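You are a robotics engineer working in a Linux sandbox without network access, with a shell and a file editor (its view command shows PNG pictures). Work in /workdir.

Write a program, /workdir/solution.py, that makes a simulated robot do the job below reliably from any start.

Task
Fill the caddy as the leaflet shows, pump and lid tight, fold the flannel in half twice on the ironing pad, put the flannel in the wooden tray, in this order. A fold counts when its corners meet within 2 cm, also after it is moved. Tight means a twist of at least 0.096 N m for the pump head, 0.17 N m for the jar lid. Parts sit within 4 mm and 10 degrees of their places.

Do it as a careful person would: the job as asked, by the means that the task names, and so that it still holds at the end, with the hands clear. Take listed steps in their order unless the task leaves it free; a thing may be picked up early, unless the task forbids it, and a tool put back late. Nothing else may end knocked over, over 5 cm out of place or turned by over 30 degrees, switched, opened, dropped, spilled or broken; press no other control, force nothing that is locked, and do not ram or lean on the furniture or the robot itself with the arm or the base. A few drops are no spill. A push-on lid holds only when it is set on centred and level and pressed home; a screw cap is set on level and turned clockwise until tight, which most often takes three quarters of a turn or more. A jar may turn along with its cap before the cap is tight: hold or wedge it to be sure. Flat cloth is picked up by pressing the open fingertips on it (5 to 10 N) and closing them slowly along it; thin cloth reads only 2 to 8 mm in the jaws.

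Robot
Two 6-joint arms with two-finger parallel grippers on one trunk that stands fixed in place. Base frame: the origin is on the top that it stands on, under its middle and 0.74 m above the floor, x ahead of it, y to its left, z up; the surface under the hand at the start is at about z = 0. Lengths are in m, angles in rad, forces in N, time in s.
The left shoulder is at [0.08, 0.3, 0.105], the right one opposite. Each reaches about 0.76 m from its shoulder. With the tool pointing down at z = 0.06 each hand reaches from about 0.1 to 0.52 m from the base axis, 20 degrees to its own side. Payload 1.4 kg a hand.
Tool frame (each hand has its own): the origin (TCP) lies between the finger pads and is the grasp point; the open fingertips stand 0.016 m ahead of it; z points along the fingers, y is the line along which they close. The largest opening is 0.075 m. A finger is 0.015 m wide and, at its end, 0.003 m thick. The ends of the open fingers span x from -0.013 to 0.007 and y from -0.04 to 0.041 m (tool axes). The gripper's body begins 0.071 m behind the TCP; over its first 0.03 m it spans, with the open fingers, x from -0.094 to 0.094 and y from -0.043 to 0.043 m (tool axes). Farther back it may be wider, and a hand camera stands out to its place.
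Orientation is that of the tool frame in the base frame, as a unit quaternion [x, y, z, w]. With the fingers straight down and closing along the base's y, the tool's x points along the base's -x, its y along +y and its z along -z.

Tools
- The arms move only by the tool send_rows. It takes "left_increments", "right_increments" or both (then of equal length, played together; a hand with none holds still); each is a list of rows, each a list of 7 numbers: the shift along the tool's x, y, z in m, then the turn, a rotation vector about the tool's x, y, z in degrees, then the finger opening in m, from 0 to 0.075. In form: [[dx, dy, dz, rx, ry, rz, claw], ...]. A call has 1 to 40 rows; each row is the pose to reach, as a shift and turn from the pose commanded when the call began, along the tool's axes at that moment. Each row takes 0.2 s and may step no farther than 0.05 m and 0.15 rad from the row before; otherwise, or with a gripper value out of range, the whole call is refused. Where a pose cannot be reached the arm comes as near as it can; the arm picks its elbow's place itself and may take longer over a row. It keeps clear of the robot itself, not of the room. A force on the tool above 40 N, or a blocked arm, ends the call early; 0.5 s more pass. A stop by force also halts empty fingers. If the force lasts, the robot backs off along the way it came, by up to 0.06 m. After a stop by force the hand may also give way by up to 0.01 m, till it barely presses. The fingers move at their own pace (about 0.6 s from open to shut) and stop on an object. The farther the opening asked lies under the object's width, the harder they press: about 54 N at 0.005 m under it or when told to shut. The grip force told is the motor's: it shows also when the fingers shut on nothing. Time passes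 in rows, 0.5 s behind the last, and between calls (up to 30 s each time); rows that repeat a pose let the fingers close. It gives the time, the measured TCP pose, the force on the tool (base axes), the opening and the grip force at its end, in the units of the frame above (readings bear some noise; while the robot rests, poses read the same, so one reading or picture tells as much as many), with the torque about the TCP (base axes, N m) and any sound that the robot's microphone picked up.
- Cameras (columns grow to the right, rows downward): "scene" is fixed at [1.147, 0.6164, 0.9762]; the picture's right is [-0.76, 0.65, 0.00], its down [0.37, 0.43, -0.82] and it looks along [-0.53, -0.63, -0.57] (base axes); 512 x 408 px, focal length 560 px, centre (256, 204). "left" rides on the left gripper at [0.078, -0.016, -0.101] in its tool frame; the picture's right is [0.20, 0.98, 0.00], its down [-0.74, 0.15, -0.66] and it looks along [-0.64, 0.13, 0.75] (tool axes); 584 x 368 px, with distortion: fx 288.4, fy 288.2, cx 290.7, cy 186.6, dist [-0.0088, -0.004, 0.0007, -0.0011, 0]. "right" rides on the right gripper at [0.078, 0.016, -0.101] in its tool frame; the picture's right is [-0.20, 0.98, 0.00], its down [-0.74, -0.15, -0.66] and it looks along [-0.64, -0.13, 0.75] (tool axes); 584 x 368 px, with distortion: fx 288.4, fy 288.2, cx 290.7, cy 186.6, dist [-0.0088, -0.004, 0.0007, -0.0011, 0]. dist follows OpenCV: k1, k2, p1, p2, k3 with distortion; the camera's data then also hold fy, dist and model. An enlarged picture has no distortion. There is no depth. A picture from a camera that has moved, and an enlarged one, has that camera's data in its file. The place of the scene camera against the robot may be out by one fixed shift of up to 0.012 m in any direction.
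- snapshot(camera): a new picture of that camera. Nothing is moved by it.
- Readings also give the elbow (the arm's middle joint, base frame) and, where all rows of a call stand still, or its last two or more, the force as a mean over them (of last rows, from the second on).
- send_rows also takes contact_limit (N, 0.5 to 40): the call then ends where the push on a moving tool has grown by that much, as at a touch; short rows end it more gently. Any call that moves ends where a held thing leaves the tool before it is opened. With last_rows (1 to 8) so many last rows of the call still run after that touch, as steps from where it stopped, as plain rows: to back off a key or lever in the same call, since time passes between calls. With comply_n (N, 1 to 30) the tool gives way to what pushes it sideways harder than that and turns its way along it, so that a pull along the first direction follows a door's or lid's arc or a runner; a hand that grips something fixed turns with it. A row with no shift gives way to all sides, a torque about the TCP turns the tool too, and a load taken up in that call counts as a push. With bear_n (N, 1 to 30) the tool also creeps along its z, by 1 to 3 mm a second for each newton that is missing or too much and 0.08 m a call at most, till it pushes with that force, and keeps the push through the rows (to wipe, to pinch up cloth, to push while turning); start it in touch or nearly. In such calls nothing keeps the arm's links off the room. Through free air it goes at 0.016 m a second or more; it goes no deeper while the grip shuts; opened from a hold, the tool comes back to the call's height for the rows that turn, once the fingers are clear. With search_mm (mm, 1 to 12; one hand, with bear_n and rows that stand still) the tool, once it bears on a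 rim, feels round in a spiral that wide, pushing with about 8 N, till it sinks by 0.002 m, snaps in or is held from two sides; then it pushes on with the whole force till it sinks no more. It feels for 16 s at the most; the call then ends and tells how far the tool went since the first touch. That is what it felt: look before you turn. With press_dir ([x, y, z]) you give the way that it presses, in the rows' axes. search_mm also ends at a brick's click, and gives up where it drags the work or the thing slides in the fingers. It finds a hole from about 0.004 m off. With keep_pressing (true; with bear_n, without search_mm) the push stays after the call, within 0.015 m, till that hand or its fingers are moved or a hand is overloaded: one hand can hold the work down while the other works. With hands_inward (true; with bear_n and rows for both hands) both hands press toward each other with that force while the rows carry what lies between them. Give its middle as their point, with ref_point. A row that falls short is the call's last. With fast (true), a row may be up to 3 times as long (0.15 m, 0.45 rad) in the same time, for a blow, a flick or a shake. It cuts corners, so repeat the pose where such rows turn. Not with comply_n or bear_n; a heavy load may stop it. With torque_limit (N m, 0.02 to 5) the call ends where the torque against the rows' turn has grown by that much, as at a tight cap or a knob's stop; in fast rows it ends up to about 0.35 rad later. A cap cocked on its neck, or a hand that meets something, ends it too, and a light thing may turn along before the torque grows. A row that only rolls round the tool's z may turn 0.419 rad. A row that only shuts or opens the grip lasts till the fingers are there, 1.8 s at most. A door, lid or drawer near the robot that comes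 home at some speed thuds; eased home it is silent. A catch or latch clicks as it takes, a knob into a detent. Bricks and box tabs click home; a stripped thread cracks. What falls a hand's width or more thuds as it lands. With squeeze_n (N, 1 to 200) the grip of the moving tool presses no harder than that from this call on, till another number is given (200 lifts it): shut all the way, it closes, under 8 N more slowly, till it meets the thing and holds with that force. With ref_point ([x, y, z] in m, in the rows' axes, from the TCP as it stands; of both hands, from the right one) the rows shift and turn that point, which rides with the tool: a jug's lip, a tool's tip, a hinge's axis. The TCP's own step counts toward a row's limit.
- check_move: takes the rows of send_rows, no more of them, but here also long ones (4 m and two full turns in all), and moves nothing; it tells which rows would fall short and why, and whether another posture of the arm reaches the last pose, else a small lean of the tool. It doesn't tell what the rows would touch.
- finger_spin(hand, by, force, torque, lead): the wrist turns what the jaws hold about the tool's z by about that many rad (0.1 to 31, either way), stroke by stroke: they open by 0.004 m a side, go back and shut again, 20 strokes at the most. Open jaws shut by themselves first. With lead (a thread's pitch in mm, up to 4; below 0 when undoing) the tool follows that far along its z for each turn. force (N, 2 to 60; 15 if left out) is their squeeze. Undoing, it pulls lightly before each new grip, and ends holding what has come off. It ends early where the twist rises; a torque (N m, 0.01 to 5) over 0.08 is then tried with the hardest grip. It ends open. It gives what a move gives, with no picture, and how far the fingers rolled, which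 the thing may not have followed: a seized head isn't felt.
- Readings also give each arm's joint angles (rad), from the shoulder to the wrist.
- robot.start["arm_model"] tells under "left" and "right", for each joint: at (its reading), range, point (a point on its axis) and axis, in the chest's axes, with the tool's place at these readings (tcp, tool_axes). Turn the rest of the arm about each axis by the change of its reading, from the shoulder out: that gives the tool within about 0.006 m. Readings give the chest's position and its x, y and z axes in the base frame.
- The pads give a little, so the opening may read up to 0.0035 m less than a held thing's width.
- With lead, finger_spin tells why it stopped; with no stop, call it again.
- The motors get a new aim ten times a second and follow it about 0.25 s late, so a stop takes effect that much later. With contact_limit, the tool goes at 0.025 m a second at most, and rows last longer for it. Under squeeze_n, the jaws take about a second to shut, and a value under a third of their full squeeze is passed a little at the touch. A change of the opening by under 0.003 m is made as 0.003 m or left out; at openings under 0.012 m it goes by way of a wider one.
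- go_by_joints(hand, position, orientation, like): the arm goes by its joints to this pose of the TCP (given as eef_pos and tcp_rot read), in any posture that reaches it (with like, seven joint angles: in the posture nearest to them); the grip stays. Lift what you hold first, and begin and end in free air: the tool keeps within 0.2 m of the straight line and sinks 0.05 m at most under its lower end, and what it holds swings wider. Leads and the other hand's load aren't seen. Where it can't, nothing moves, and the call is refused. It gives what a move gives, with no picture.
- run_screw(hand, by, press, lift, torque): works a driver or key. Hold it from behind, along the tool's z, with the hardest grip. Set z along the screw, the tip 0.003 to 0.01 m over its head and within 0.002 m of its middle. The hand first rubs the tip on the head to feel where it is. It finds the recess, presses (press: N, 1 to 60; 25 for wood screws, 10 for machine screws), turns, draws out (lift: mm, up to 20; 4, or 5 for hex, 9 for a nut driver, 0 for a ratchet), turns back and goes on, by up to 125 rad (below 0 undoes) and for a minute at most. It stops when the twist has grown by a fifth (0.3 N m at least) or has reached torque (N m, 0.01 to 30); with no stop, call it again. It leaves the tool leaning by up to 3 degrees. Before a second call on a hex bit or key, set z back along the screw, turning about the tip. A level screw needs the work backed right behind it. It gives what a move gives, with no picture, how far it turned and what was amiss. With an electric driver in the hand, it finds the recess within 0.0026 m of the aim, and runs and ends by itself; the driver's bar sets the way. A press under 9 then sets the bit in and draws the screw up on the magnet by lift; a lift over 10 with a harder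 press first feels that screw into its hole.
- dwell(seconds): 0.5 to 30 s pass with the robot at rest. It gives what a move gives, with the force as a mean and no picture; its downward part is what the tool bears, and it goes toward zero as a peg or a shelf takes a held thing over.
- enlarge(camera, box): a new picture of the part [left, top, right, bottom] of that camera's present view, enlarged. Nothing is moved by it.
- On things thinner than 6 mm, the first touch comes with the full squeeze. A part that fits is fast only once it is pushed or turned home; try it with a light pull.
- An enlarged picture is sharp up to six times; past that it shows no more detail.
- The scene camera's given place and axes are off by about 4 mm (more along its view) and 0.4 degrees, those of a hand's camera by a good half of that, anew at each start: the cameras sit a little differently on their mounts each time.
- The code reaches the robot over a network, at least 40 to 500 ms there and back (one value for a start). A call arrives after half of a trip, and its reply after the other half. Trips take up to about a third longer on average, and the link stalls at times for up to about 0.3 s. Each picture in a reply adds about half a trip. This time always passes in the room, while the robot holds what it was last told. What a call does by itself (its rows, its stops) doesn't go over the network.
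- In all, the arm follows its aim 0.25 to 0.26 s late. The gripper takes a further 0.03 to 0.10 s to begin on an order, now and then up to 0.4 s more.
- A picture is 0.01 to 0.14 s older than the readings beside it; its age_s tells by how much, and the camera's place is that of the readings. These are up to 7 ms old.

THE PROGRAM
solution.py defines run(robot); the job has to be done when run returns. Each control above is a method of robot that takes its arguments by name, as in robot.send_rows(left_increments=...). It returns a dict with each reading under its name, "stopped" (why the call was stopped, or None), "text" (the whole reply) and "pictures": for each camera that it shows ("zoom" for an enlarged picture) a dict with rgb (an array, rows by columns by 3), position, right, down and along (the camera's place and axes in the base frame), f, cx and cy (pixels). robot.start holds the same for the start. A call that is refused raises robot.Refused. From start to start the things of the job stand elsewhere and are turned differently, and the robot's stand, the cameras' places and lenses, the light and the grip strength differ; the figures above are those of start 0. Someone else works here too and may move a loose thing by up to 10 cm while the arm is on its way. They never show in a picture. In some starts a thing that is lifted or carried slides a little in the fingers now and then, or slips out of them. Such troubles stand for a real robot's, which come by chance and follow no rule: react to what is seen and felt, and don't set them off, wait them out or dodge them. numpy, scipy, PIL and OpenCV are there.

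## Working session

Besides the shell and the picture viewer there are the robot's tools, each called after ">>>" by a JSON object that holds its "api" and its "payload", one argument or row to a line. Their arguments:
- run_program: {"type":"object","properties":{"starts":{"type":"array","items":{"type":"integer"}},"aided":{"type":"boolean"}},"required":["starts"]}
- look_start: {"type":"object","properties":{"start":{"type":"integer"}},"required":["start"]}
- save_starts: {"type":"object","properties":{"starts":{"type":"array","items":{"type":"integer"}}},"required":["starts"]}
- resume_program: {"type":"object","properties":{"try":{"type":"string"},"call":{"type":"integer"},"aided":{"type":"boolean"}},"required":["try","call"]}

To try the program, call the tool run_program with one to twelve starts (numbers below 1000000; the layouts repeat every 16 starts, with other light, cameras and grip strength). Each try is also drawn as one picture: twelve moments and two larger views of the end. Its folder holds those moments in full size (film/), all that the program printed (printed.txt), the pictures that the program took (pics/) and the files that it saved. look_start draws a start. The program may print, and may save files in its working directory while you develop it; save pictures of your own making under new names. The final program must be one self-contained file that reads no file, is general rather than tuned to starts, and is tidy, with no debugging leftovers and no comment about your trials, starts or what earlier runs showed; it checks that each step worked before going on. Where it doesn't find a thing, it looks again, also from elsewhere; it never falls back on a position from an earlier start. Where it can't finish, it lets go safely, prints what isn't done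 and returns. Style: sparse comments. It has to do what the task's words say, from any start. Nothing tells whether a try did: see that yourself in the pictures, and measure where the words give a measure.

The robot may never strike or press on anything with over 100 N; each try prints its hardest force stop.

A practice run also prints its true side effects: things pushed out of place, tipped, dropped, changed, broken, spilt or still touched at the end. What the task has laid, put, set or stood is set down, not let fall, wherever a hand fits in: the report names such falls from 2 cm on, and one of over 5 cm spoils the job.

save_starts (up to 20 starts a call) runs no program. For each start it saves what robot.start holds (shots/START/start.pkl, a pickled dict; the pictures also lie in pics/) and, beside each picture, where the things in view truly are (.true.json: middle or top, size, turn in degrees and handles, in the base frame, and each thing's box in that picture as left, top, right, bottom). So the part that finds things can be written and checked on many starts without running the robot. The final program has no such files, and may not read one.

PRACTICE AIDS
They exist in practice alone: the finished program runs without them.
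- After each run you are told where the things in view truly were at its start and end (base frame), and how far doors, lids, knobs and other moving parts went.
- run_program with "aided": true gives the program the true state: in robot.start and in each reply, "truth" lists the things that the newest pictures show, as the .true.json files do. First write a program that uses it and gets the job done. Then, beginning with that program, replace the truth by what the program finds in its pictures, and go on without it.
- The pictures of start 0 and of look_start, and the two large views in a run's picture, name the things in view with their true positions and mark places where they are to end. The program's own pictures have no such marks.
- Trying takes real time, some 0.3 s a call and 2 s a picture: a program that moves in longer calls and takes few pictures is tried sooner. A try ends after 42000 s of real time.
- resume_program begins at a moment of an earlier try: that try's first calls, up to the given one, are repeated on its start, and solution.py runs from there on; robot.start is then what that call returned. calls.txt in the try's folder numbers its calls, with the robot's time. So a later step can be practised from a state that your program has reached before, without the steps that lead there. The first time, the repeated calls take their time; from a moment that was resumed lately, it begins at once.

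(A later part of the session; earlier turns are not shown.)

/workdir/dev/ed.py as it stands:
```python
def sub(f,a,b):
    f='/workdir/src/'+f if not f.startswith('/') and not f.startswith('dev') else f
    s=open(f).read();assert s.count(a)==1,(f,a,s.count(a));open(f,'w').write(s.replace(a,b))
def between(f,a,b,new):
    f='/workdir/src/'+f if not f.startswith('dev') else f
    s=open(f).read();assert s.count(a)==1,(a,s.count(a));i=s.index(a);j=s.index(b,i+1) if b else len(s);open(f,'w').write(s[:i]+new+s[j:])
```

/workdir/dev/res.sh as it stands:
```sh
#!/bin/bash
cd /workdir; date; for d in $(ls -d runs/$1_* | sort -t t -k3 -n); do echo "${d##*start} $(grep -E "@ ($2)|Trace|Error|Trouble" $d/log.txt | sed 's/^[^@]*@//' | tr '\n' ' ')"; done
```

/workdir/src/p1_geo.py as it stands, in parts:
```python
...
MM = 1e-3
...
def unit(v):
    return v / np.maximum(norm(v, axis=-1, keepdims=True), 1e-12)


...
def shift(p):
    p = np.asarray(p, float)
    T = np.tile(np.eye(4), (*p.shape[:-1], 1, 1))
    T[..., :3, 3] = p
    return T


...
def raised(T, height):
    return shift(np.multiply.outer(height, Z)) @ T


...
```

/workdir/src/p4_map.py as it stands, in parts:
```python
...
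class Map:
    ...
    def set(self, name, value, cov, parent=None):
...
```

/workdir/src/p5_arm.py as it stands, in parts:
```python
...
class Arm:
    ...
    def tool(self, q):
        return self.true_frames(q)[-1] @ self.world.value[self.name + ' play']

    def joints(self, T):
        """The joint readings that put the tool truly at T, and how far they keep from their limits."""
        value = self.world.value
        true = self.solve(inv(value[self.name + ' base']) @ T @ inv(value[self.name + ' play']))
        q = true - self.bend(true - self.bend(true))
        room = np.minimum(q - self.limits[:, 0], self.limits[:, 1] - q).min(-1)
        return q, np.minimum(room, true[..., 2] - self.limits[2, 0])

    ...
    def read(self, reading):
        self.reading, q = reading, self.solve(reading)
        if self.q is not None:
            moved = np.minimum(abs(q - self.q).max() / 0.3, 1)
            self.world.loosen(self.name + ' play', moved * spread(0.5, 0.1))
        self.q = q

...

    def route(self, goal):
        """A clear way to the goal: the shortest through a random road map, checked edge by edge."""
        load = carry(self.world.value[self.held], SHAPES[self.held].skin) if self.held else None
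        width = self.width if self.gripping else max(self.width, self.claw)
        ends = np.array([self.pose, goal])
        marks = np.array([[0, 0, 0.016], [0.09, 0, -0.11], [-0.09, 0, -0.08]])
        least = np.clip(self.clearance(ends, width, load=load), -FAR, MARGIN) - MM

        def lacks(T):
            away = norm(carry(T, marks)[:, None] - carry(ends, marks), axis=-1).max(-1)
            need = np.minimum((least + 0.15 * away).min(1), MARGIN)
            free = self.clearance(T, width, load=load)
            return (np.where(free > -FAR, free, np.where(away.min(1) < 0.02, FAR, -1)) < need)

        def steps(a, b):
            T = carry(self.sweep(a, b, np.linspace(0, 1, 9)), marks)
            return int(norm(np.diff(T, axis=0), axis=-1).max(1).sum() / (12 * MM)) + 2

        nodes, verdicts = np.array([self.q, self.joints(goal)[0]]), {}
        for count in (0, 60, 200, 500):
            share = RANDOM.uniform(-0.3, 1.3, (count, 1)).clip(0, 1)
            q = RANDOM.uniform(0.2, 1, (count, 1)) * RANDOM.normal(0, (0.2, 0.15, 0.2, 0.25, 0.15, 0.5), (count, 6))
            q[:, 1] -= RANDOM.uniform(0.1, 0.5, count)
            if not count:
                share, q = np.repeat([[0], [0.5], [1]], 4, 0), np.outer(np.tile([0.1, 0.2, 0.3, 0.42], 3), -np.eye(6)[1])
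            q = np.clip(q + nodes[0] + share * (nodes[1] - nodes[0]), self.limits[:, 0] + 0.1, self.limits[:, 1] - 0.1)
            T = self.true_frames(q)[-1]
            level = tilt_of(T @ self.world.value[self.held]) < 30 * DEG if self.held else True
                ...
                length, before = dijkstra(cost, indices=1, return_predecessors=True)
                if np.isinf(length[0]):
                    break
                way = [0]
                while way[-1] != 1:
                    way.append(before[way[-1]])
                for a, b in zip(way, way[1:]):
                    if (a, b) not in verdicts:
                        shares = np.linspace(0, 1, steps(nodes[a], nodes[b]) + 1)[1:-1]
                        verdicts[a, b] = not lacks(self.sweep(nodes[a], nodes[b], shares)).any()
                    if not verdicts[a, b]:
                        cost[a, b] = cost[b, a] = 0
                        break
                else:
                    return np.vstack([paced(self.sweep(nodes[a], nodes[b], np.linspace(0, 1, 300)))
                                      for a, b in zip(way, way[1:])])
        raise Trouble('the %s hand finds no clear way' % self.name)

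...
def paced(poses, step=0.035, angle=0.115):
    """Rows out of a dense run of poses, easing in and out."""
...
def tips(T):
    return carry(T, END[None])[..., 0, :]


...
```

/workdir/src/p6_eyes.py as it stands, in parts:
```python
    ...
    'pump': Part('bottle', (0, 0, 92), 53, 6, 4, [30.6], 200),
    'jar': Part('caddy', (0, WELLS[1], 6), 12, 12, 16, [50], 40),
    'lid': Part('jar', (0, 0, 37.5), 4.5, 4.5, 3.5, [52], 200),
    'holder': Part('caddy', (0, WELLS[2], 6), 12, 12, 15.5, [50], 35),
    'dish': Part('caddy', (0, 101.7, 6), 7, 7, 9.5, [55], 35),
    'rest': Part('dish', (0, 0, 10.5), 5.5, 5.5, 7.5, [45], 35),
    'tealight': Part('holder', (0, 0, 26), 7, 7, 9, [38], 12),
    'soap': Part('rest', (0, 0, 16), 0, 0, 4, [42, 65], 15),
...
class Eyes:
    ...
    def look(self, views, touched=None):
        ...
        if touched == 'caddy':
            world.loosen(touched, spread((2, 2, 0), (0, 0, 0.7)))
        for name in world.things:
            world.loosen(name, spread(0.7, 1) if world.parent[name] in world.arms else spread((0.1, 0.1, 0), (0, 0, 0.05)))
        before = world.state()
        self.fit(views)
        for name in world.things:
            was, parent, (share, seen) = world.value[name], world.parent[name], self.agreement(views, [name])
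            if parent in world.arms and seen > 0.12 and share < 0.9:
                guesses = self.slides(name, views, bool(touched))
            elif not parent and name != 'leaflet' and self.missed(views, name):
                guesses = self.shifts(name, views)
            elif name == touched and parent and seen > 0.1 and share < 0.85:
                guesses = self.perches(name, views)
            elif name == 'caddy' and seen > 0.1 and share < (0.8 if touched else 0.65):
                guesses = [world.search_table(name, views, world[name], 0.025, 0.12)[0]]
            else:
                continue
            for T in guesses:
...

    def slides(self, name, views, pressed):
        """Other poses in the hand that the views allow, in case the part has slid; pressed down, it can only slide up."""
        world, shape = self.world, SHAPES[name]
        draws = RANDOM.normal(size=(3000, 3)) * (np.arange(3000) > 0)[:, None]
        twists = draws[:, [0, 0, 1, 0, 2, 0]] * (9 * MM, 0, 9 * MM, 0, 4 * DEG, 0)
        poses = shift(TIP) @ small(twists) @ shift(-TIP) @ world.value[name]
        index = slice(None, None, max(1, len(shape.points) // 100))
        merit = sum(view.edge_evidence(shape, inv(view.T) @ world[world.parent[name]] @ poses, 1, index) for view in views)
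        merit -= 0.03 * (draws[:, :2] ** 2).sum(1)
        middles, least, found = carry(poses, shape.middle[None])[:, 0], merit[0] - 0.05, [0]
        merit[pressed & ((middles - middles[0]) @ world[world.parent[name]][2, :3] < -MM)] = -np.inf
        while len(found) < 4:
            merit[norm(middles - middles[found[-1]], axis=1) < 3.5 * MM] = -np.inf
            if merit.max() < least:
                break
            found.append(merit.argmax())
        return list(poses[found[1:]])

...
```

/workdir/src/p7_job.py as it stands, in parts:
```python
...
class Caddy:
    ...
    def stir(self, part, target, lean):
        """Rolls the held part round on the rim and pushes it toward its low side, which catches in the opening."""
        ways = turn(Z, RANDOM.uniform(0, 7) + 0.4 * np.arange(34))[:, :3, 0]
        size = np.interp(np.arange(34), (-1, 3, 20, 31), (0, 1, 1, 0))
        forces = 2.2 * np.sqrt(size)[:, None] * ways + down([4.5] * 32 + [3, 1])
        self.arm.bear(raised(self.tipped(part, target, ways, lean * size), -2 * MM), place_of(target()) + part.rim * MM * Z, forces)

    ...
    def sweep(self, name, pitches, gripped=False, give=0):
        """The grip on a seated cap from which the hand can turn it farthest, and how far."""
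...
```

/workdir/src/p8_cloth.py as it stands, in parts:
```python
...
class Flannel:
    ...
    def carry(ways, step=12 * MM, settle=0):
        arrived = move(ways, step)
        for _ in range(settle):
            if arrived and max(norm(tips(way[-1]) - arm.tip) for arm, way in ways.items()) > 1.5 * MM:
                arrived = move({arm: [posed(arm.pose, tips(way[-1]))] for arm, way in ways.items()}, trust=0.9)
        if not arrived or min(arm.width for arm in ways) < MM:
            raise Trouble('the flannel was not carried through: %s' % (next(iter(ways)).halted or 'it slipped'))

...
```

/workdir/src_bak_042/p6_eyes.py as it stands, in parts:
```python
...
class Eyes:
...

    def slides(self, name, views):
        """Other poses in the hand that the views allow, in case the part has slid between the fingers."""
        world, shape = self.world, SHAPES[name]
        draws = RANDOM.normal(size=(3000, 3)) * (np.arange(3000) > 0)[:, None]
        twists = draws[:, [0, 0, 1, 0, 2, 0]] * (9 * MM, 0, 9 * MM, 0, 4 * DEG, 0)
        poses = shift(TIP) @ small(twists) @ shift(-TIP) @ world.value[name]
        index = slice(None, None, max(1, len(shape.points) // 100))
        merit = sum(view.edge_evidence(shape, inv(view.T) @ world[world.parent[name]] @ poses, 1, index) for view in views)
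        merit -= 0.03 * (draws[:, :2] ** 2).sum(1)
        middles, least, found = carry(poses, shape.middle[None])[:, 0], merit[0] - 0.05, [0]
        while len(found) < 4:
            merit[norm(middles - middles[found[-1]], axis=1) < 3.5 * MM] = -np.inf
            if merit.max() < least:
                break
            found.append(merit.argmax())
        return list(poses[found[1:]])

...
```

View /tmp/a.jpg

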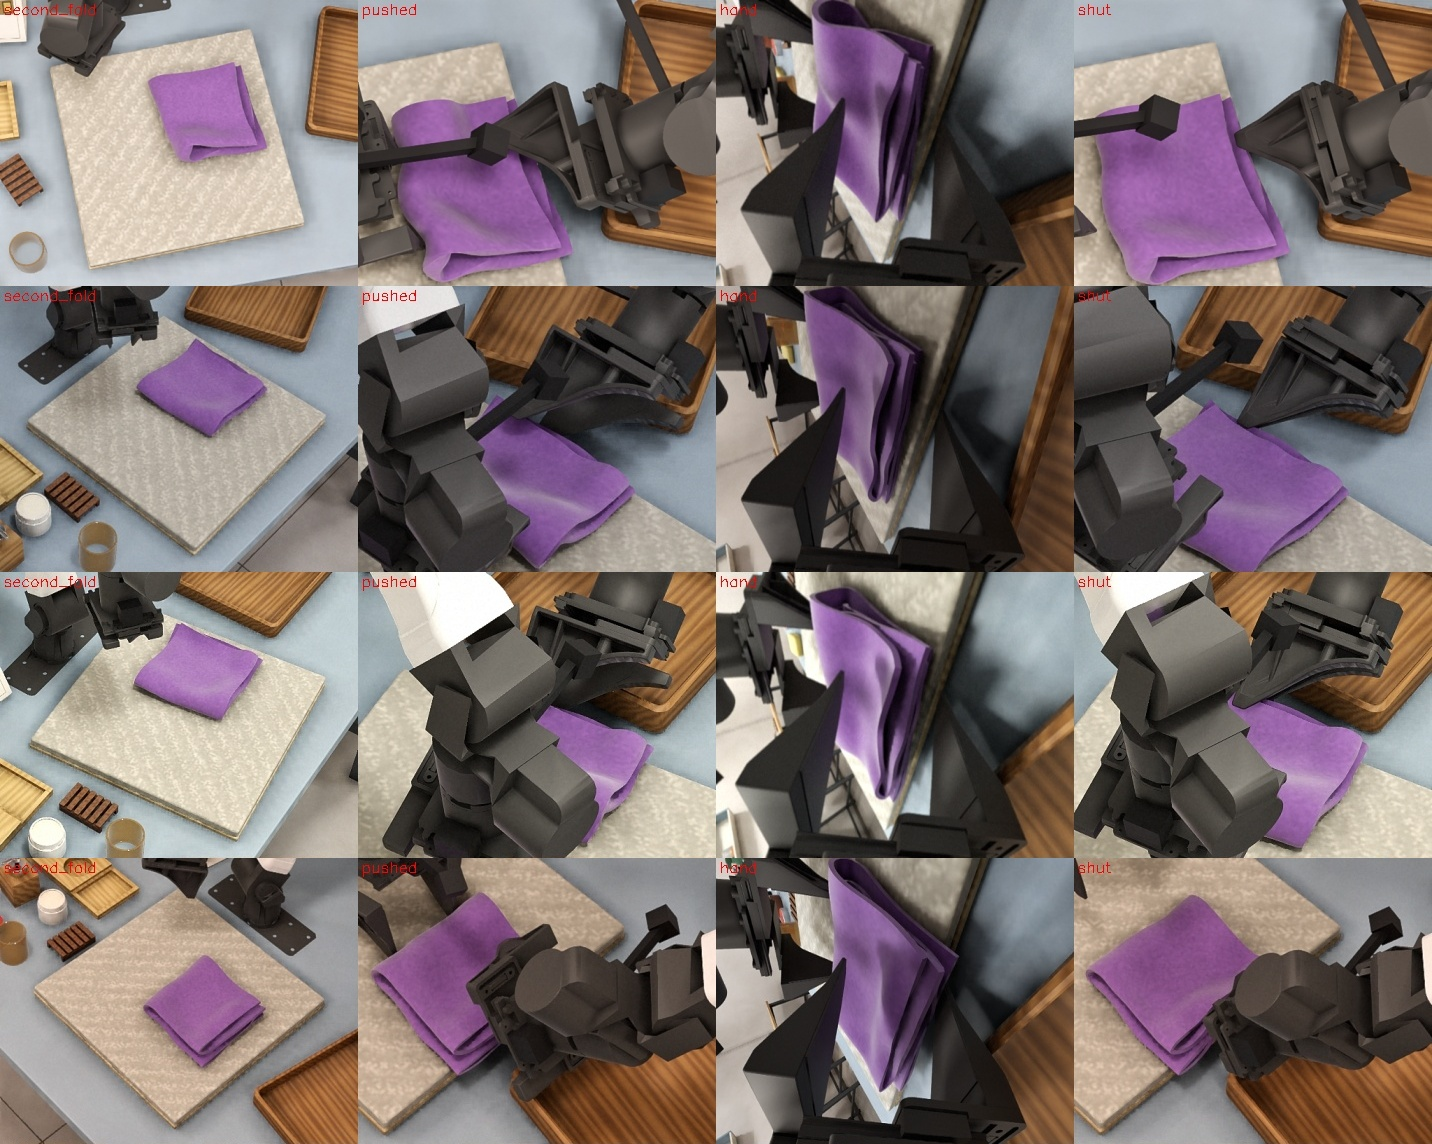

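```bash
cd /workdir; awk '/> first_fold/{f=1} f; /@ F1/{if(f)exit}' runs/043_start108/log.txt | sed -E 's/ERR.*//' | cut -c1-170 | tail -32; for r in 042 041 040; do dev/res.sh $r 'F1' | tr '\n' ' ' | cut -c1-600; echo; done; ls runs/043_start108/film | head -20
```

```text
[25 46]    send_rows 7 {} l p[ 430.7 -168.9   49.6] F[-6.4  8.1 -2.2] M[-0.09 -0.06  0.03] w66.9 g0  
[26 46]    send_rows 1 {} l p[ 429.9 -170.4   50. ] F[-5.8  8.5 -2.2] M[-0.1  -0.05 -0.06] w66.9 g0  
[27 47]    send_rows 1 {} l p[ 430.  -170.4   50.5] F[-0.8  2.3  0.4] M[-0.01  0.01 -0.01] w66.9 g0  
[28 49]    send_rows 8 {'bear_n': 6, 'press_dir': [0.61, -0.02, 0.79], 'squeeze_n': 40} l p[ 430.6 -172.2   45.8] F[-4.3  7.4  3.5] M[-0.17  0.09 -0.15] w66.9 g0  
[29 52]    send_rows 9 {'bear_n': 6, 'press_dir': [0.63, -0.02, 0.78], 'squeeze_n': 40} l p[ 415.5 -201.2   46.4] F[-1.5  2.6  6.6] M[0.02 0.12 0.03] w3.9 g50  
[29 52] @ nip l [-16,-30] w3.9
[30 54]    send_rows 7 {} r p[ 447.6 -397.7   48.8] F[-2.5  0.8 -0.3] M[0.05 0.02 0.02] w57.0 g0  
[31 55]    send_rows 1 {} r p[ 448.2 -397.9   46.8] F[ 3.9 -2.1  1.1] M[0.04 0.04 0.03] w57.0 g0  
[32 56]    send_rows 1 {} r p[ 448.3 -399.1   46.5] F[0.3 1.2 0.7] M[ 0.01  0.03 -0.03] w57.0 g0  
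[33 58]    send_rows 8 {'bear_n': 6, 'press_dir': [-0.01, 0.07, 1.0], 'squeeze_n': 40} r p[ 448.9 -399.6   39.4] F[ 3.6 -1.5  7.6] M[-0.06  0.23  0.01] w57.0 g0  
[34 60]    send_rows 8 {'bear_n': 6, 'press_dir': [-0.0, 0.06, 1.0], 'squeeze_n': 40} r p[ 428.2 -399.5   40.3] F[ 5.4 -1.9  7.2] M[ 0.06  0.04 -0.09] w4.1 g55  
[34 60] @ nip r [-19,0] w4.1
[35 60] look#8 cpu 0.1  cad10 pad10 tra10 res10 hol8 tea7 jar6 soa10 blo10 sha7 
[36 61]    send_rows 1 {} l p[ 414.4 -199.2   48.3] F[-4.2  7.3  0.3] M[-0.04 -0.07  0.09] w4.1 g34 r p[ 423.3 -399.1   42.2] F[-3.4  0.8 -0.3] M[ 0.05 -0.07 -0.07] w4.6 
[37 63]    send_rows 6 {} l p[ 454.4 -191.2   47.4] F[-5.1  3.9  0.8] M[-0.01 -0.04  0.07] w4.1 g34 r p[ 470.6 -399.6   49. ] F[ 3.7 -1.2 -0.2] M[0.05 0.   0.03] w4.6 g35
[38 64]    send_rows 2 {} l p[ 466.3 -182.3   51. ] F[-8.2  8.4 -1.8] M[-0.08 -0.03  0.07] w4.1 g35 r p[ 472.9 -398.4   47.2] F[-6.1  2.1 -2.7] M[ 0.01  0.   -0.01] w4.6 
[39 64] # held [[485,-436,32],[470,-190,31],[215,-176,25],[235,-455,25]]
[39 64] CKPT 39 
[39 64] corner [236,-454,0] from guess [-2,0]
[39 64] corner [222,-172,0] from guess [0,0]
[40 65]    send_rows 3 {} l p[ 451.6 -181.3   61. ] F[ 2.5 -3.4  1.3] M[-0.01 -0.03  0.01] w4.1 g35 r p[ 456.8 -396.9   64.8] F[2.4 1.4 0.1] M[-0.03  0.03 -0.06] w4.6 g35
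[41 69]    send_rows 19 {} l p[ 261.5 -191.8   65.2] F[ 1.  -5.6  0. ] M[-0.04  0.13  0.04] w3.9 g33 r p[ 269.  -398.9   53.2] F[ 3.2 -1.6  1.3] M[ 0.    0.18 -0.05] w4.4
[42 70]    send_rows 1 {} l p[ 262.6 -191.2   62.1] F[ 0.5 -2.6 -0.2] M[-0.03  0.08  0.05] w3.9 g33 r p[ 267.9 -399.1   53.4] F[0.4 1.3 0.6] M[-0.05  0.1   0.01] w4.4 g34
[43 70] look#9 cpu 0.1  cad10 pad10 tra9 res10 hol8 tea8 jar6 soa10 blo10 sha7 
[44 76]    send_rows 3 {} l p[ 262.8 -187.4   60. ] F[-0.7 -1.9  1.3] M[0.   0.02 0.04] w29.9 g0 r p[ 268.8 -401.    53.5] F[0.6 0.7 0.4] M[0.04 0.02 0.  ] w30.4 g0  
[45 78]    send_rows 7 {} r p[ 246.6 -403.6  119.8] F[ 0.8 -1.2 -0.2] M[-0.05 -0.04 -0.04] w30.4 g0  
[46 80]    send_rows 7 {} l p[ 247.7 -166.8  122.5] F[ 0.8  1.7 -1.8] M[-0.04 -0.01 -0.06] w29.9 g0  
[47 86]    send_rows 25 {} l p[247.9 300.5 152.8] F[-1.3 -0.8 -0.6] M[ 0.05 -0.03 -0.03] w29.9 g0  
[48 88]    send_rows 11 {} r p[ 197.4 -337.1  136.3] F[ 1.6 -0.2 -2.2] M[-0.01 -0.07 -0.01] w30.4 g0  
[50 88] look#10 cpu 2.6  cad10 pad10 lea10 res7 tea5 jar10 soa7 blo3 sha6 || cad8 pad9 tra7 lea10 bot7 lid9 dis7 res9 hol8 tea8 jar8 soa8 blo9 sha8 pum9 
[52 88] # first_fold [[226,-435,30],[244,-174,45],[215,-175,25],[235,-455,25]]
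[52 88] @ F1 [[8,-20],[-29,0]]
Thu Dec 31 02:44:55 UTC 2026 96 [1057 1690] Traceback (most recent call last):     raise Trouble('the %s does not go into its place' % arm.held) <run_path>.Trouble: the holder does not go into its place Traceback (most recent call last): ZeroDivisionError: float division by zero  97  F1 [[9,-13],[13,2]]  98 [368 641] Traceback (most recent call last): ZeroDivisionError: float division by zero  99  F1 [[5,-16],[-11,-1]]  100 [522 893] Traceback (most recent call last):     raise Trouble('the %s does not go into its place' % arm.held) <run_path>.Trouble: the soap does not go into its place Trace

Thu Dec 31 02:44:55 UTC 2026 80  F1 [[2,-13],[-8,2]]  81  F1 [[-2,-9],[-1,3]]  82  F1 [[5,-12],[-10,1]]  83  F1 [[7,-12],[-5,3]] [112 183] Traceback (most recent call last):     with suppress(SystemError): F.finish()     raise Trouble(reason) <run_path>.Trouble: the right hand was stopped on its way: out of reach  84  F1 [[7,-14],[-7,-1]] [113 190] Traceback (most recent call last):     with suppress(SystemError): F.finish()     raise Trouble(reason) <run_path>.Trouble: the right hand was stopped on its way: out of reach  85  F1 [[3,-10],[-8,4]]  86  F1 [[8,-11],[-12,6]]  87  F1 [[6,-9],[-8,6]

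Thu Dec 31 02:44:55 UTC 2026 80  F1 [[3,-16],[-14,-3]]  81  F1 [[1,-14],[-2,-1]]  82  F1 [[10,-15],[-14,1]]  83  F1 [[5,-14],[-9,1]]  84  F1 [[7,-17],[-9,-3]]  85 [18 25] Traceback (most recent call last):     raise Trouble('not found: ' + ', '.join(name for name in SHAPES if name not in world.things)) <run_path>.Trouble: not found: tray  86  F1 [[5,-14],[-9,1]]  87  F1 [[10,-18],[-11,1]]  88  F1 [[6,-15],[-17,0]] [131 187] Traceback (most recent call last):     raise Trouble('a move was refused: %s' % error) from None <run_path>.Trouble: a move was refused: row 23 steps farther than a row can

00_0s.png
01_20s.png
02_45s.png
03_64s.png
04_86s.png
05_101s.png
06_124s.png
07_154s.png
08_181s.png
09_210s.png
10_253s.png
11_273s.png
```

```bash
cd /workdir; grep -l 'left the tool' runs/*/log.txt | while read f; do echo "$f: $(grep -B6 -m1 'left the tool' $f | grep -E '> |< grasp|GR' | tail -1 | cut -c1-40) | $(grep -m1 'left the tool' $f | sed -E 's/F\[.*M\[[^]]*\]//' | cut -c1-110) | $(grep -E 'slipped' $f | head -3 | cut -c1-60 | tr '\n' ' ') | $(grep -m1 'left the tool' $f | grep -o 'heard.*' | cut -c1-60)"; done; ls runs | wc -l; grep -l '> install' runs/*/log.txt | wc -l; grep -l 'first_fold' runs/*/log.txt | wc -l
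```

```text
runs/011_start1/log.txt:  | [13 24]    send_rows 10 {'bear_n': 7, 'press_dir': [0.11, -0.03, 0.99]} r p[ 298.2 -188.7   43.8]  w29.9 g1 st |  | 
runs/013_start1/log.txt:  | [31 47]    send_rows 10 {} l p[ 234.7 -175.1  132.6]  w2.0 g52 stopped in row 3 (left hand): the held thing le |  | 
runs/018_start0/log.txt:  | [51 97]    send_rows 8 {'bear_n': 8, 'press_dir': [-0.02, 0.05, 1.0]} r p[ 224.3 -396.1   47. ]  w53.3 g0 stop |  | 
runs/020_start0/log.txt:  | [74 146]    send_rows 10 {'bear_n': 8, 'press_dir': [0.05, 0.01, 1.0]} r p[ 435.6 -350.8   47.1]  w24.8 g1 sto |  | 
runs/020_start11/log.txt:  | [70 130]    send_rows 10 {'bear_n': 8, 'press_dir': [0.05, -0.02, 1.0]} r p[ 452.7 -358.2   39.5]  w57.8 g0 st |  | 
runs/020_start4/log.txt:  | [22 53]    send_rows 9 {'bear_n': 6, 'press_dir': [0.16, 0.03, 0.99]} l p[ 190.2 -140.3   46.6]  w24.9 g0 stop |  | 
runs/020_start5/log.txt:  | [41 91]    send_rows 10 {'bear_n': 7, 'press_dir': [0.01, 0.02, 1.0]} r p[ 380.6 -143.6   49.8]  w21.4 g1 stop |  | 
runs/020_start6/log.txt:  | [74 130]    send_rows 10 {'bear_n': 8, 'press_dir': [0.1, -0.0, 0.99]} r p[ 411.5 -405.5   45.4]  w32.8 g0 sto |  | 
runs/023_start1/log.txt:  | [22 46]    send_rows 9 {'bear_n': 6, 'press_dir': [0.38, 0.0, 0.92]} l p[ 148.7 -215.5   47.6]  w15.9 g0 stopp |  | 
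runs/023_start10/log.txt:  | [40 78]    send_rows 10 {'bear_n': 8, 'press_dir': [0.02, 0.06, 1.0]} r p[ 391.3 -298.    47.2]  w44.7 g0 stop |  | 
runs/023_start11/log.txt:  | [22 46]    send_rows 9 {'bear_n': 6, 'press_dir': [0.15, -0.03, 0.99]} l p[ 209.6 -126.9   47.2]  w16.0 g0 sto |  | 
runs/023_start4/log.txt:  | [41 91]    send_rows 10 {'bear_n': 8, 'press_dir': [-0.01, 0.01, 1.0]} r p[ 351.4 -262.9   47.3]  w44.7 g0 sto |  | 
runs/023_start6/log.txt:  | [40 76]    send_rows 10 {'bear_n': 8, 'press_dir': [0.09, 0.02, 1.0]} r p[ 359.1 -258.6   47.7]  w55.6 g0 stop |  | 
runs/024_start0/log.txt:  | [63 126]    send_rows 10 {'bear_n': 8, 'press_dir': [0.04, 0.03, 1.0]} r p[ 380.5 -239.3   47.5]  w44.6 g0 sto |  | 
runs/024_start4/log.txt:  | [15 35]    send_rows 9 {'bear_n': 6, 'press_dir': [-0.01, 0.0, 1.0]} r p[ 190.5 -356.3   42.7]  w25.2 g1 stopp |  | 
runs/025_start1/log.txt:  | [22 49]    send_rows 10 {'bear_n': 6, 'press_dir': [0.44, -0.0, 0.9]} l p[ 263.9 -218.1   51.7]  w12.1 g1 stop |  | 
runs/025_start10/log.txt:  | [14 25]    send_rows 10 {'bear_n': 6, 'press_dir': [0.06, 0.01, 1.0]} r p[ 316.  -387.7   41.8]  w29.2 g0 stop |  | 
runs/025_start7/log.txt:  | [14 25]    send_rows 10 {'bear_n': 6, 'press_dir': [-0.01, -0.04, 1.0]} r p[ 298.3 -358.9   45.8]  w36.5 g0 st |  | 
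runs/025_start8/log.txt:  | [76 126]    send_rows 10 {'bear_n': 8, 'press_dir': [-0.04, 0.02, 1.0]} r p[ 280.2 -267.4   54.9]  w49.7 g1 st |  | 
runs/026_start0/log.txt:  | [15 30]    send_rows 10 {'bear_n': 6, 'press_dir': [0.05, -0.01, 1.0]} r p[ 333.6 -354.2   42.9]  w11.9 g1 sto |  | 
runs/026_start6/log.txt:  | [14 25]    send_rows 10 {'bear_n': 6, 'press_dir': [0.06, -0.06, 1.0]} r p[ 310.  -369.6   45.5]  w28.9 g1 sto |  | 
runs/027_start3/log.txt:  | [68 102]    send_rows 18 {} r p[ 281.  -130.3  118. ]  w0.0 g0 stopped in row 7 (right hand): the held thing l |  | 
runs/036_start9/log.txt:  | [337 644]    send_rows 2 {'squeeze_n': 200} r p[ 179.2 -754.7  131.4]  w3.9 g57 stopped in row 2 (right hand): |  | 
runs/038_start51/log.txt: [69 109] > bring | [70 111]    send_rows 30 {} r p[ 326.5 -546.1  108.8]  w15.2 g0 stopped in row 5 (right hand): the held thing  | [70 111] @ !! the jar slipped out of the hand [179 277] @ !! the dish slipped out of the hand  | 
runs/038_start54/log.txt: [1118 2573] > bring | [1119 2575]    send_rows 18 {} r p[ 394.1 -641.9  131.7]  w4.1 g0 stopped in row 4 (right hand): the held thin | [1119 2575] @ !! the dish slipped out of the hand [2559 6049] @ !! the dish slipped out of the hand     raise Slip('the %s slipped out of the hand' % self.held)  | 
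runs/042_start96/log.txt: [959 1315] < grasp True cpu 1.6 | [960 1317]    send_rows 2 {} r p[ 417.8 -659.4   51.4]  w42.6 g30 stopped in row 2 (right hand): the held thin | [960 1317] @ !! the holder slipped out of the hand  | 
runs/042_start99/log.txt: [351 815] > bring | [352 818]    send_rows 16 {} r p[ 370.7 -639.   137.3]  w0.0 g0 stopped in row 5 (right hand): the held thing  | [352 818] @ !! the holder slipped out of the hand [423 946] @ !! the dish slipped out of the hand  | 
runs/043_start112/log.txt:  | [122 225]    send_rows 9 {'squeeze_n': 40} l p[241.3 -95.3  62.2]  w11.5 g8 stopped in row 9 (left hand): the  |  | 
runs/043_start115/log.txt:  | [123 190]    send_rows 9 {'squeeze_n': 40} l p[ 259.7 -100.9   48.2]  w12.7 g6 stopped in row 9 (left hand): t |  | 
runs/043_start118/log.txt:  | [93 139]    send_rows 9 {'squeeze_n': 40} l p[ 266.2 -103.9   64.7]  w12.2 g9 stopped in row 9 (left hand): th |  | 
runs/043_start119/log.txt:  | [94 186]    send_rows 9 {'squeeze_n': 40} l p[ 253.7 -104.    62.4]  w11.5 g8 stopped in row 9 (left hand): th |  | 
runs/044_start120/log.txt: [489 1018] > grasp tealight | [490 1021]    send_rows 26 {} r p[ 475.2 -602.1   55.9]  w49.4 g0 stopped in row 8 (right hand): the held thin |  | 
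runs/044_start124/log.txt: [409 643] > bring | [410 646]    send_rows 14 {} r p[ 449.4 -638.9  171.1]  w7.0 g0 stopped in row 8 (right hand): the held thing  | [410 646] @ !! the dish slipped out of the hand  | heard: thud, thud | stopped in row 8 (right hand): the held 
runs/044_start131/log.txt: [210 342] > bring | [211 345]    send_rows 14 {} r p[ 330.  -542.   103.6]  w0.0 g42 stopped in row 4 (right hand): the held thing | [211 345] @ !! the jar slipped out of the hand  | 
305
83
75
```

```bash
cd /workdir; cat src/p3_view.py | sed -n 1,60p; ls runs/043_start110/pics | tail -5; cat dev/shim.py | head -80
```

```text
# ---------------------------------------------------------------- pictures

def lens_pose(picture):
    axes = np.c_[picture['right'], picture['down'], picture['along']]
    return frame(Rotation.from_matrix(axes), picture['position'])


class View:
    """One picture; its pose T is set by the map."""

    def __init__(self, picture, camera):
        self.camera, self.rgb, self.T = camera, picture['rgb'], lens_pose(picture)
        self.f = np.array([picture['f'], picture.get('fy', picture['f'])])
        self.centre = np.array([picture['cx'], picture['cy']]) - 0.5
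        self.dist = np.array(picture.get('dist', np.zeros(5)), float)
        self.image = cv2.GaussianBlur(np.log(self.rgb.astype(np.float32) + 40), (0, 0), 0.7)
        self.size = np.array(self.rgb.shape[1::-1])
        self.mask = self.covered = np.zeros(self.rgb.shape[:2], bool)
        self.ridges, self.tint = {}, np.zeros(3)

    @cached_property
    def purple(self):
        return np.minimum(self.image[..., 0], self.image[..., 2]) - self.image[..., 1]

    @cached_property
    def cloth(self):
        """The pixels on and next to the flannel."""
        patch = cv2.morphologyEx((self.purple > 0.07).astype(np.uint8), cv2.MORPH_OPEN, np.ones((3, 3)))
        return cv2.dilate(patch, np.ones((7, 7))) > 0

    def pixels(self, P):
        """Pixels of points in the camera's own frame."""
        x = P[..., :2] / np.maximum(P[..., 2:], 1e-3)
        if self.dist.any():
            k1, k2, p1, p2 = self.dist[:4]
            u, v = x[..., :1], x[..., 1:]
            r = np.minimum(u * u + v * v, 3)
            skew = np.concatenate([2 * p1 * u * v + p2 * (r + 2 * u * u), p1 * (r + 2 * v * v) + 2 * p2 * u * v], -1)
            x = x * (1 + k1 * r + k2 * r * r) + skew * (r < 3)
        return x * self.f + self.centre

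    def project(self, P):
        return self.pixels(carry(inv(self.T), P))

    def shows(self, uv):
        return ((uv > 3) & (uv < self.size - 4)).all(-1) & ~self.look_up(self.mask, uv)

    def look_up(self, layer, uv):
        u, v = np.moveaxis(np.clip(np.round(uv), 0, self.size - 1).astype(int), -1, 0)
        return layer[v, u]

    def cover(self, pieces, margin):
        """The pixels that convex pieces, grown by a margin, take up."""
        covered = np.zeros(self.mask.shape, np.uint8)
        for corners in pieces:
            P = carry(inv(self.T), corners)
            if P[:, 2].min() > 0.02:
                hull = cv2.convexHull(np.round(self.pixels(P)).astype(np.int32))
                cv2.fillConvexPoly(covered, hull, 1)
                cv2.polylines(covered, [hull], True, 1, max(1, int(3 + 2 * margin * self.f[0] / P[:, 2].max())))
201_scene.png
202_zoom.json
202_zoom.png
203_zoom.json
203_zoom.png

# ======== dev shim
import os, sys, time, pickle, traceback
LOG=open('log.txt','w');STATE=dict(calls=0,truth={},t=0,pic=0)
def log(*a):
    print('[%d %.0f]'%(STATE['calls'],STATE['t']),*a,file=LOG,flush=True)
class Cap_(BaseException): pass
class Spy:
    def __init__(s,robot): s.r=robot;s.start=robot.start;s.Refused=robot.Refused;s.note(robot.start)
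    def note(s,r):
        if r.get('truth'):
            for t in r['truth']: STATE['truth'][t['name']]=t
        STATE['t']=r.get('time',STATE['t'])
    def __getattr__(s,n):
        f=getattr(s.r,n)
        def g(**k):
            if STATE['t']>STATE.get('cap',2300): raise Cap_('cap')
            r=f(**k);STATE['calls']+=1;s.note(r)
            for c,p in (r.get('pictures') or {}).items(): p['file']=os.path.abspath('pics/%03d_%s.png'%(STATE['calls'],c));p['call']=STATE['calls']
            if n not in('snapshot','enlarge'):
                hs=[h for h in('left','right') if h+'_increments' in k] or [k.get('hand','right')]
                rows=k.get(hs[0]+'_increments',[])
                extra=[l for l in r['text'].split('\n') if not l.startswith(('left_','right_','time','chest','right joints allow','left joints allow'))]
                log('  ',n,len(rows),{a:(np.round(b,2).tolist() if isinstance(b,list) else b) for a,b in k.items() if 'incr' not in a},
                    *['%s p%s F%s M%s w%.1f g%.0f'%(h[0],(np.array(r[h+'_eef_pos'])*1000).round(1),np.array(r[h+'_wrist_force']),np.array(r[h+'_torque']),r[h+'_gripper_width']*1000,r[h+'_gripper_force']) for h in hs],r['stopped'] or '',' | '.join(extra)[:400])
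            return r
        return g
def errors(w):
    out=[]
    for t in STATE['truth'].values():
        n=NAMES.get(t['name'],'pump' if t['name']=='pump head' else None)
        if n in w.things and n not in('leaflet','pad','tray'):
            h={'pump':0}.get(n,t['size'][2]/2);c=carry(w[n],h*Z[None])[0];e=(c-t['centre'])*1000
            if n=='pump': e[2]=(w[n][2,3]+0.040-t['foot_top_z'][1])*1000;e[:2]=0
            if norm(e)>2.5: out.append('%s%s'%(n,e.round(0).astype(int)))
    return ' '.join(out)
_vinit=View.__init__
def vinit(s,p,c): _vinit(s,p,c);s.picture=p
View.__init__=vinit
def ckpt(eyes,tag=''):
    pickle.dump(dict(state_of(eyes),whole=eyes.whole.picture,S=STATE),open('ckpt%d.pkl'%STATE['calls'],'wb'));log('CKPT',STATE['calls'],tag)
def resume(robot,path):
    d=pickle.load(open(path,'rb'));STATE.update(d['S'])
    return rebuild(d,robot,d['whole'])
def tr(*names):
    return ' '.join('%s%s y%.0f t%.0f'%(n.split()[-1],(np.array(t['centre'])*1000).round().astype(int),t['yaw'],t['tilt']) for n,t in STATE['truth'].items() if any(k in n for k in names))
_look=Eyes.look
def look(self,views,pushed=None):
    pickle.dump(dict(touched=pushed,state=state_of(self),truth=STATE['truth'],views=[(v.camera,{k:x for k,x in v.picture.items() if k!='rgb'}) for v in views]),open('look%03d.pkl'%(STATE['pic']+1),'wb'))
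    t0=time.process_time();m=_look(self,views,pushed);w=self.world
    held=[a.held for a in w.arms.values() if a.held]
    STATE['pic']+=1
    log('look#%d'%STATE['pic'],'cpu %.1f'%(time.process_time()-t0),'MOVED %s'%list(m) if m else '',' || '.join(' '.join('%s%.0f'%(n[:3],10*a.mean()) for n,a in v.match.items()) for v in views),'ERR',errors(w))
    cv2.imwrite('look%03d.jpg'%STATE['pic'],sheet([draw(w,v,1.3) for v in views[:2]],2),[cv2.IMWRITE_JPEG_QUALITY,85])
    return m
Eyes.look=look
def traced(cls,*names):
    for n in names:
        def mk(n,f):
            def g(self,*a,**k):
                t0=time.process_time();log('>',n,*[x for x in a if isinstance(x,(str,float,int))]);r=f(self,*a,**k)
                show=lambda x:('Grip(m%.1f pitch%.0f yaw%.0f side%d way%s)'%(x.merit*1000,x.pitch/DEG,np.degrees(np.arctan2(-x.tool[0,1],x.tool[1,1])),x.side,x.way.round(1)) if isinstance(x,Grip) else ' '.join(map(show,x)) if isinstance(x,tuple) else str(place_of(x)) if isinstance(x,np.ndarray) and x.shape==(4,4) else str(x))
                log('<',n,show(r),'cpu %.1f'%(time.process_time()-t0))
                if n in('survey','install','bring'): ckpt(self.eyes,n)
                return r
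            return g
        if hasattr(cls,n): setattr(cls,n,mk(n,getattr(cls,n)))
traced(Caddy,'survey','plan','grasp','sweep','bring','release','install')

_run=run
def run(robot):
    try: globals().get('experiment',_run)(Spy(robot))
    except (Exception,Cap_):
        log(traceback.format_exc());print(traceback.format_exc()[-90:])
```

```bash
cd /workdir; cp -r src src_bak_044; cat > /tmp/e1.py <<'E'
exec(open('/workdir/dev/ed.py').read())
sub('src/p5_arm.py','''    def route(self, goal):
        """A clear way to the goal: the shortest through a random road map, checked edge by edge."""
''','''    def arches(self, ends):
        """Waypoints that rise, cross over straight or bent aside and come down with the held thing, the lowest first."""
        feet = (ends @ self.world.value[self.held])[:, 2, 3]
        aside = unit(np.cross(Z, tips(ends[1]) - tips(ends[0])) + 1e-6 * X)
        for height in feet.min() + np.arange(0, 0.13, 0.01):
            tops = self.joints(raised(ends, np.maximum(height - feet, 0)))[0]
            for bend in (0, 0.05, -0.05):
                middle = self.joints(shift(bend * aside) @ self.tool(tops.mean(0)))[0]
                yield bend, [self.q, tops[0], middle, tops[1], self.joints(ends[1])[0]]

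    def route(self, goal):
        """A clear way to the goal: a low arch for a held thing, else the shortest through a random road map."""
''')
between('src/p5_arm.py','        def steps(a, b):','        for count in (0, 60','''        def passable(a, b):
            T = carry(self.sweep(a, b, np.linspace(0, 1, 9)), marks)
            steps = int(norm(np.diff(T, axis=0), axis=-1).max(1).sum() / (12 * MM)) + 2
            return not lacks(self.sweep(a, b, np.linspace(0, 1, steps + 1)[1:])).any()

        def rows(way):
            return np.vstack([paced(self.sweep(a, b, np.linspace(0, 1, 300))) for a, b in zip(way, way[1:])])

        clear_below = set()
        for bend, way in self.arches(ends) if self.held else ():
            if all(passable(a, b) for a, b in zip(way, way[1:])):
                if bend in clear_below:
                    return rows(way)
                clear_below.add(bend)
        nodes, verdicts = np.array([self.q, self.joints(goal)[0]]), {}
''')
sub('src/p5_arm.py','''                        shares = np.linspace(0, 1, steps(nodes[a], nodes[b]) + 1)[1:-1]
                        verdicts[a, b] = not lacks(self.sweep(nodes[a], nodes[b], shares)).any()
''','''                        verdicts[a, b] = passable(nodes[a], nodes[b])
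''')
sub('src/p5_arm.py','''                    return np.vstack([paced(self.sweep(nodes[a], nodes[b], np.linspace(0, 1, 300)))
                                      for a, b in zip(way, way[1:])])
''','''                    return rows(nodes[way])
''')
# held part: no re-search while pressed
sub('src/p6_eyes.py','''            if parent in world.arms and seen > 0.12 and share < 0.9:
                guesses = self.slides(name, views, bool(touched))
''','''            if parent in world.arms and not touched and seen > 0.12 and share < 0.9:
                guesses = self.slides(name, views)
''')
sub('src/p6_eyes.py','''    def slides(self, name, views, pressed):
        """Other poses in the hand that the views allow, in case the part has slid; pressed down, it can only slide up."""''','''    def slides(self, name, views):
        """Other poses in the hand that the views allow, in case the part has slid."""''')
sub('src/p6_eyes.py','''        merit[pressed & ((middles - middles[0]) @ world[world.parent[name]][2, :3] < -MM)] = -np.inf
''','')
sub('src/p6_eyes.py',"12, 12, 16, [50], 40)","12, 12, 18, [50], 40)")
sub('src/p6_eyes.py',"12, 12, 15.5, [50], 35)","12, 12, 17, [50], 35)")
sub('src/p6_eyes.py',"7, 7, 9.5, [55], 35)","7, 7, 10.3, [55], 35)")
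sub('src/p6_eyes.py',"5.5, 5.5, 7.5, [45], 35)","5.5, 5.5, 9.5, [45], 35)")
sub('src/p6_eyes.py',"7, 7, 9, [38], 12)","7, 7, 11.3, [38], 12)")
sub('src/p7_job.py','''        """Rolls the held part round on the rim and pushes it toward its low side, which catches in the opening."""
''','''        """Rolls the held part round on the rim, pushing it so that its low side catches in the opening or on the neck."""
''')
sub('src/p7_job.py','''        forces = 2.2 * np.sqrt(size)[:, None] * ways + down''','''        push = -2.2 if self.arm.held in ('pump', 'lid', 'shade') else 2.2
        forces = push * np.sqrt(size)[:, None] * ways + down''')
E
python /tmp/e1.py; grep -n "def between" -A8 dev/ed.py; sed -n '/def route/,/def lag/p' src/p5_arm.py | head -40; cat dev/sim2.py | head -50; cat dev/lib.py
```

```text
4:def between(f,a,b,new):
5-    f='/workdir/src/'+f if not f.startswith('dev') else f
6-    s=open(f).read();assert s.count(a)==1,(a,s.count(a));i=s.index(a);j=s.index(b,i+1) if b else len(s);open(f,'w').write(s[:i]+new+s[j:])
    def route(self, goal):
        """A clear way to the goal: the shortest through a random road map, checked edge by edge."""
        load = carry(self.world.value[self.held], SHAPES[self.held].skin) if self.held else None
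        width = self.width if self.gripping else max(self.width, self.claw)
        ends = np.array([self.pose, goal])
        marks = np.array([[0, 0, 0.016], [0.09, 0, -0.11], [-0.09, 0, -0.08]])
        least = np.clip(self.clearance(ends, width, load=load), -FAR, MARGIN) - MM

        def lacks(T):
            away = norm(carry(T, marks)[:, None] - carry(ends, marks), axis=-1).max(-1)
            need = np.minimum((least + 0.15 * away).min(1), MARGIN)
            free = self.clearance(T, width, load=load)
            return (np.where(free > -FAR, free, np.where(away.min(1) < 0.02, FAR, -1)) < need)

        def steps(a, b):
            T = carry(self.sweep(a, b, np.linspace(0, 1, 9)), marks)
            return int(norm(np.diff(T, axis=0), axis=-1).max(1).sum() / (12 * MM)) + 2

        nodes, verdicts = np.array([self.q, self.joints(goal)[0]]), {}
        for count in (0, 60, 200, 500):
            share = RANDOM.uniform(-0.3, 1.3, (count, 1)).clip(0, 1)
            q = RANDOM.uniform(0.2, 1, (count, 1)) * RANDOM.normal(0, (0.2, 0.15, 0.2, 0.25, 0.15, 0.5), (count, 6))
            q[:, 1] -= RANDOM.uniform(0.1, 0.5, count)
            if not count:
                share, q = np.repeat([[0], [0.5], [1]], 4, 0), np.outer(np.tile([0.1, 0.2, 0.3, 0.42], 3), -np.eye(6)[1])
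            q = np.clip(q + nodes[0] + share * (nodes[1] - nodes[0]), self.limits[:, 0] + 0.1, self.limits[:, 1] - 0.1)
            T = self.true_frames(q)[-1]
            level = tilt_of(T @ self.world.value[self.held]) < 30 * DEG if self.held else True
            nodes = np.vstack([nodes, q[level & ~lacks(T)]])
            cost = norm((nodes[:, None] - nodes) * [2, 2, 1.5, 1, 1, 0.7], axis=-1)
            cost = (cost + 0.15 * cost ** 2 + 0.25) * (1 - np.eye(len(nodes)))
            for (a, b), clear in verdicts.items():
                cost[a, b] = cost[b, a] = cost[a, b] * clear
            for _ in range(60):
                length, before = dijkstra(cost, indices=1, return_predecessors=True)
                if np.isinf(length[0]):
                    break
                way = [0]
                while way[-1] != 1:
                    way.append(before[way[-1]])
"kinematic dry run of the caddy"
exec(open('/workdir/dev/sim.py').read().split("class NoOutline")[0])
V=len(sys.argv)>2
class Dry2:
    def __init__(s,w): s.w=w;s.n=0;s.low=(1,1)
    def send_rows(s,**k):
        r=dict(stopped=None,text='',right_torque=[0,0,0],right_wrist_force=[0,0,0]);a=s.w.arms['right']
        rows=np.array(k['right_increments'],float);json.dumps(k);P=small(rows[:,:6]*([1]*3+[DEG]*3));D=between(np.vstack([np.eye(4)[None],P[:-1]]),P)
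        assert len(rows)<=40 and norm(D[:,:3],axis=1).max()<.05 and norm(D[:,3:],axis=1).max()<.15,(len(rows),norm(D[:,:3],axis=1).max(),norm(D[:,3:],axis=1).max())
        Ts=s.cmd@P;T=s.cmd=Ts[-1];wd=rows[-1,6] or s.wd;s.n+=len(rows)*.2+.7
        tt=a.tool(a.solve(Ts));room=a.joints(tt)[1].min();gap=a.clearance(tt,wd,{s.where:1,PARTS[s.where].base:.004}).min()
        if V and (room<.04 or gap<.002): import traceback;k=a.joints(tt)[1].argmin();print('\n   ',[f.name for f in traceback.extract_stack()[1:-1] if f.name not in('<genexpr>','send','follow','sd','<lambda>')],'room %.2f gap %.0f'%(room,gap*1000),k,len(tt),(a.joints(tt)[0][k]/DEG).round(),(tips(tt[k])*1000).round(),'pitch %.0f'%(180-tilt_of(tt[k])/DEG),end='')
        s.low=np.minimum(s.low,(room,gap))
        r.update({'right_gripper_width':wd,'right_tcp_rot':Rotation.from_matrix(T[:3,:3]).as_quat(),'right_eef_pos':T[:3,3]})
        return r
_twist=Caddy.twist
def twist(self,a,push):
    _twist(self,a,0);print('%.0f%s'%(a/DEG,'!'*(push>8)),end=',');return 1
Caddy.twist=twist
_bear=Arm.bear
Arm.bear=lambda s,path,point,f,lag=0:_bear(s,path,point,0*f,lag)
_lower=Caddy.lower
def lower(s,part,target):
    if part.rim: s.stir(part,target,7*DEG)
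    return _lower(s,part,target)
Caddy.lower=lower
_sd=Caddy.set_down
def sd(self,n,*a): print(' (spot)',end='');_sd(self,n,*a)
Caddy.set_down=sd
_ti=Trouble.__init__
def ti(s,m): print(' <%s>'%m,end='');_ti(s,m)
Trouble.__init__=ti
_grasp=Caddy.grasp
def grasp(self,name,grip): rb.wd=PARTS[name].widths[grip.side]*MM-MM;return _grasp(self,name,grip)
Caddy.grasp=grasp
for st in eval(sys.argv[1]+','):
    w,E,R,L=truemap(st);rb=Dry2(w);rb.cmd=R.command;R.robot=rb;t0=time.time();C=Caddy(w,E,R);C.look=lambda *a,**k:[];C.views=lambda *a:[];E.find_nozzle=lambda v:0
    print(st,end=' ')
    for n,p in PARTS.items():
        if n not in w.things: print(n,'missing',end=' ');w.set(n,seat_of(n),ON_TABLE,p.base);continue
        rb.where=n;rb.low=(1,1)
        try: C.install(n);print(' %s %.2f/%.0f'%(n,rb.low[0],rb.low[1]*1000),end='')
        except Trouble as e: print(' TROUBLE',e,end='');break
    print('  sim %.0f s, cpu %.0f'%(rb.n,time.time()-t0),flush=True)
import glob,pickle,json,time,sys,os
exec(''.join(open(f).read() for f in sorted(glob.glob('/workdir/src/p*.py'))))
exec(open('/workdir/dev/devutil.py').read())Traceback (most recent call last):
  File "/tmp/e1.py", line 2, in <module>
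    sub('src/p5_arm.py','''    def route(self, goal):
    ~~~^^^^^^^^^^^^^^^^^^^^^^^^^^^^^^^^^^^^^^^^^^^^^^
            """A clear way to the goal: the shortest through a random road map, checked edge by edge."""
            ^^^^^^^^^^^^^^^^^^^^^^^^^^^^^^^^^^^^^^^^^^^^^^^^^^^^^^^^^^^^^^^^^^^^^^^^^^^^^^^^^^^^^^^^^^^^
    ...<11 lines>...
            """A clear way to the goal: a low arch for a held thing, else the shortest through a random road map."""
            ^^^^^^^^^^^^^^^^^^^^^^^^^^^^^^^^^^^^^^^^^^^^^^^^^^^^^^^^^^^^^^^^^^^^^^^^^^^^^^^^^^^^^^^^^^^^^^^^^^^^^^^^
    ''')
    ^^^^
  File "<string>", line 3, in sub
FileNotFoundError: [Errno 2] No such file or directory: '/workdir/src/src/p5_arm.py'
```

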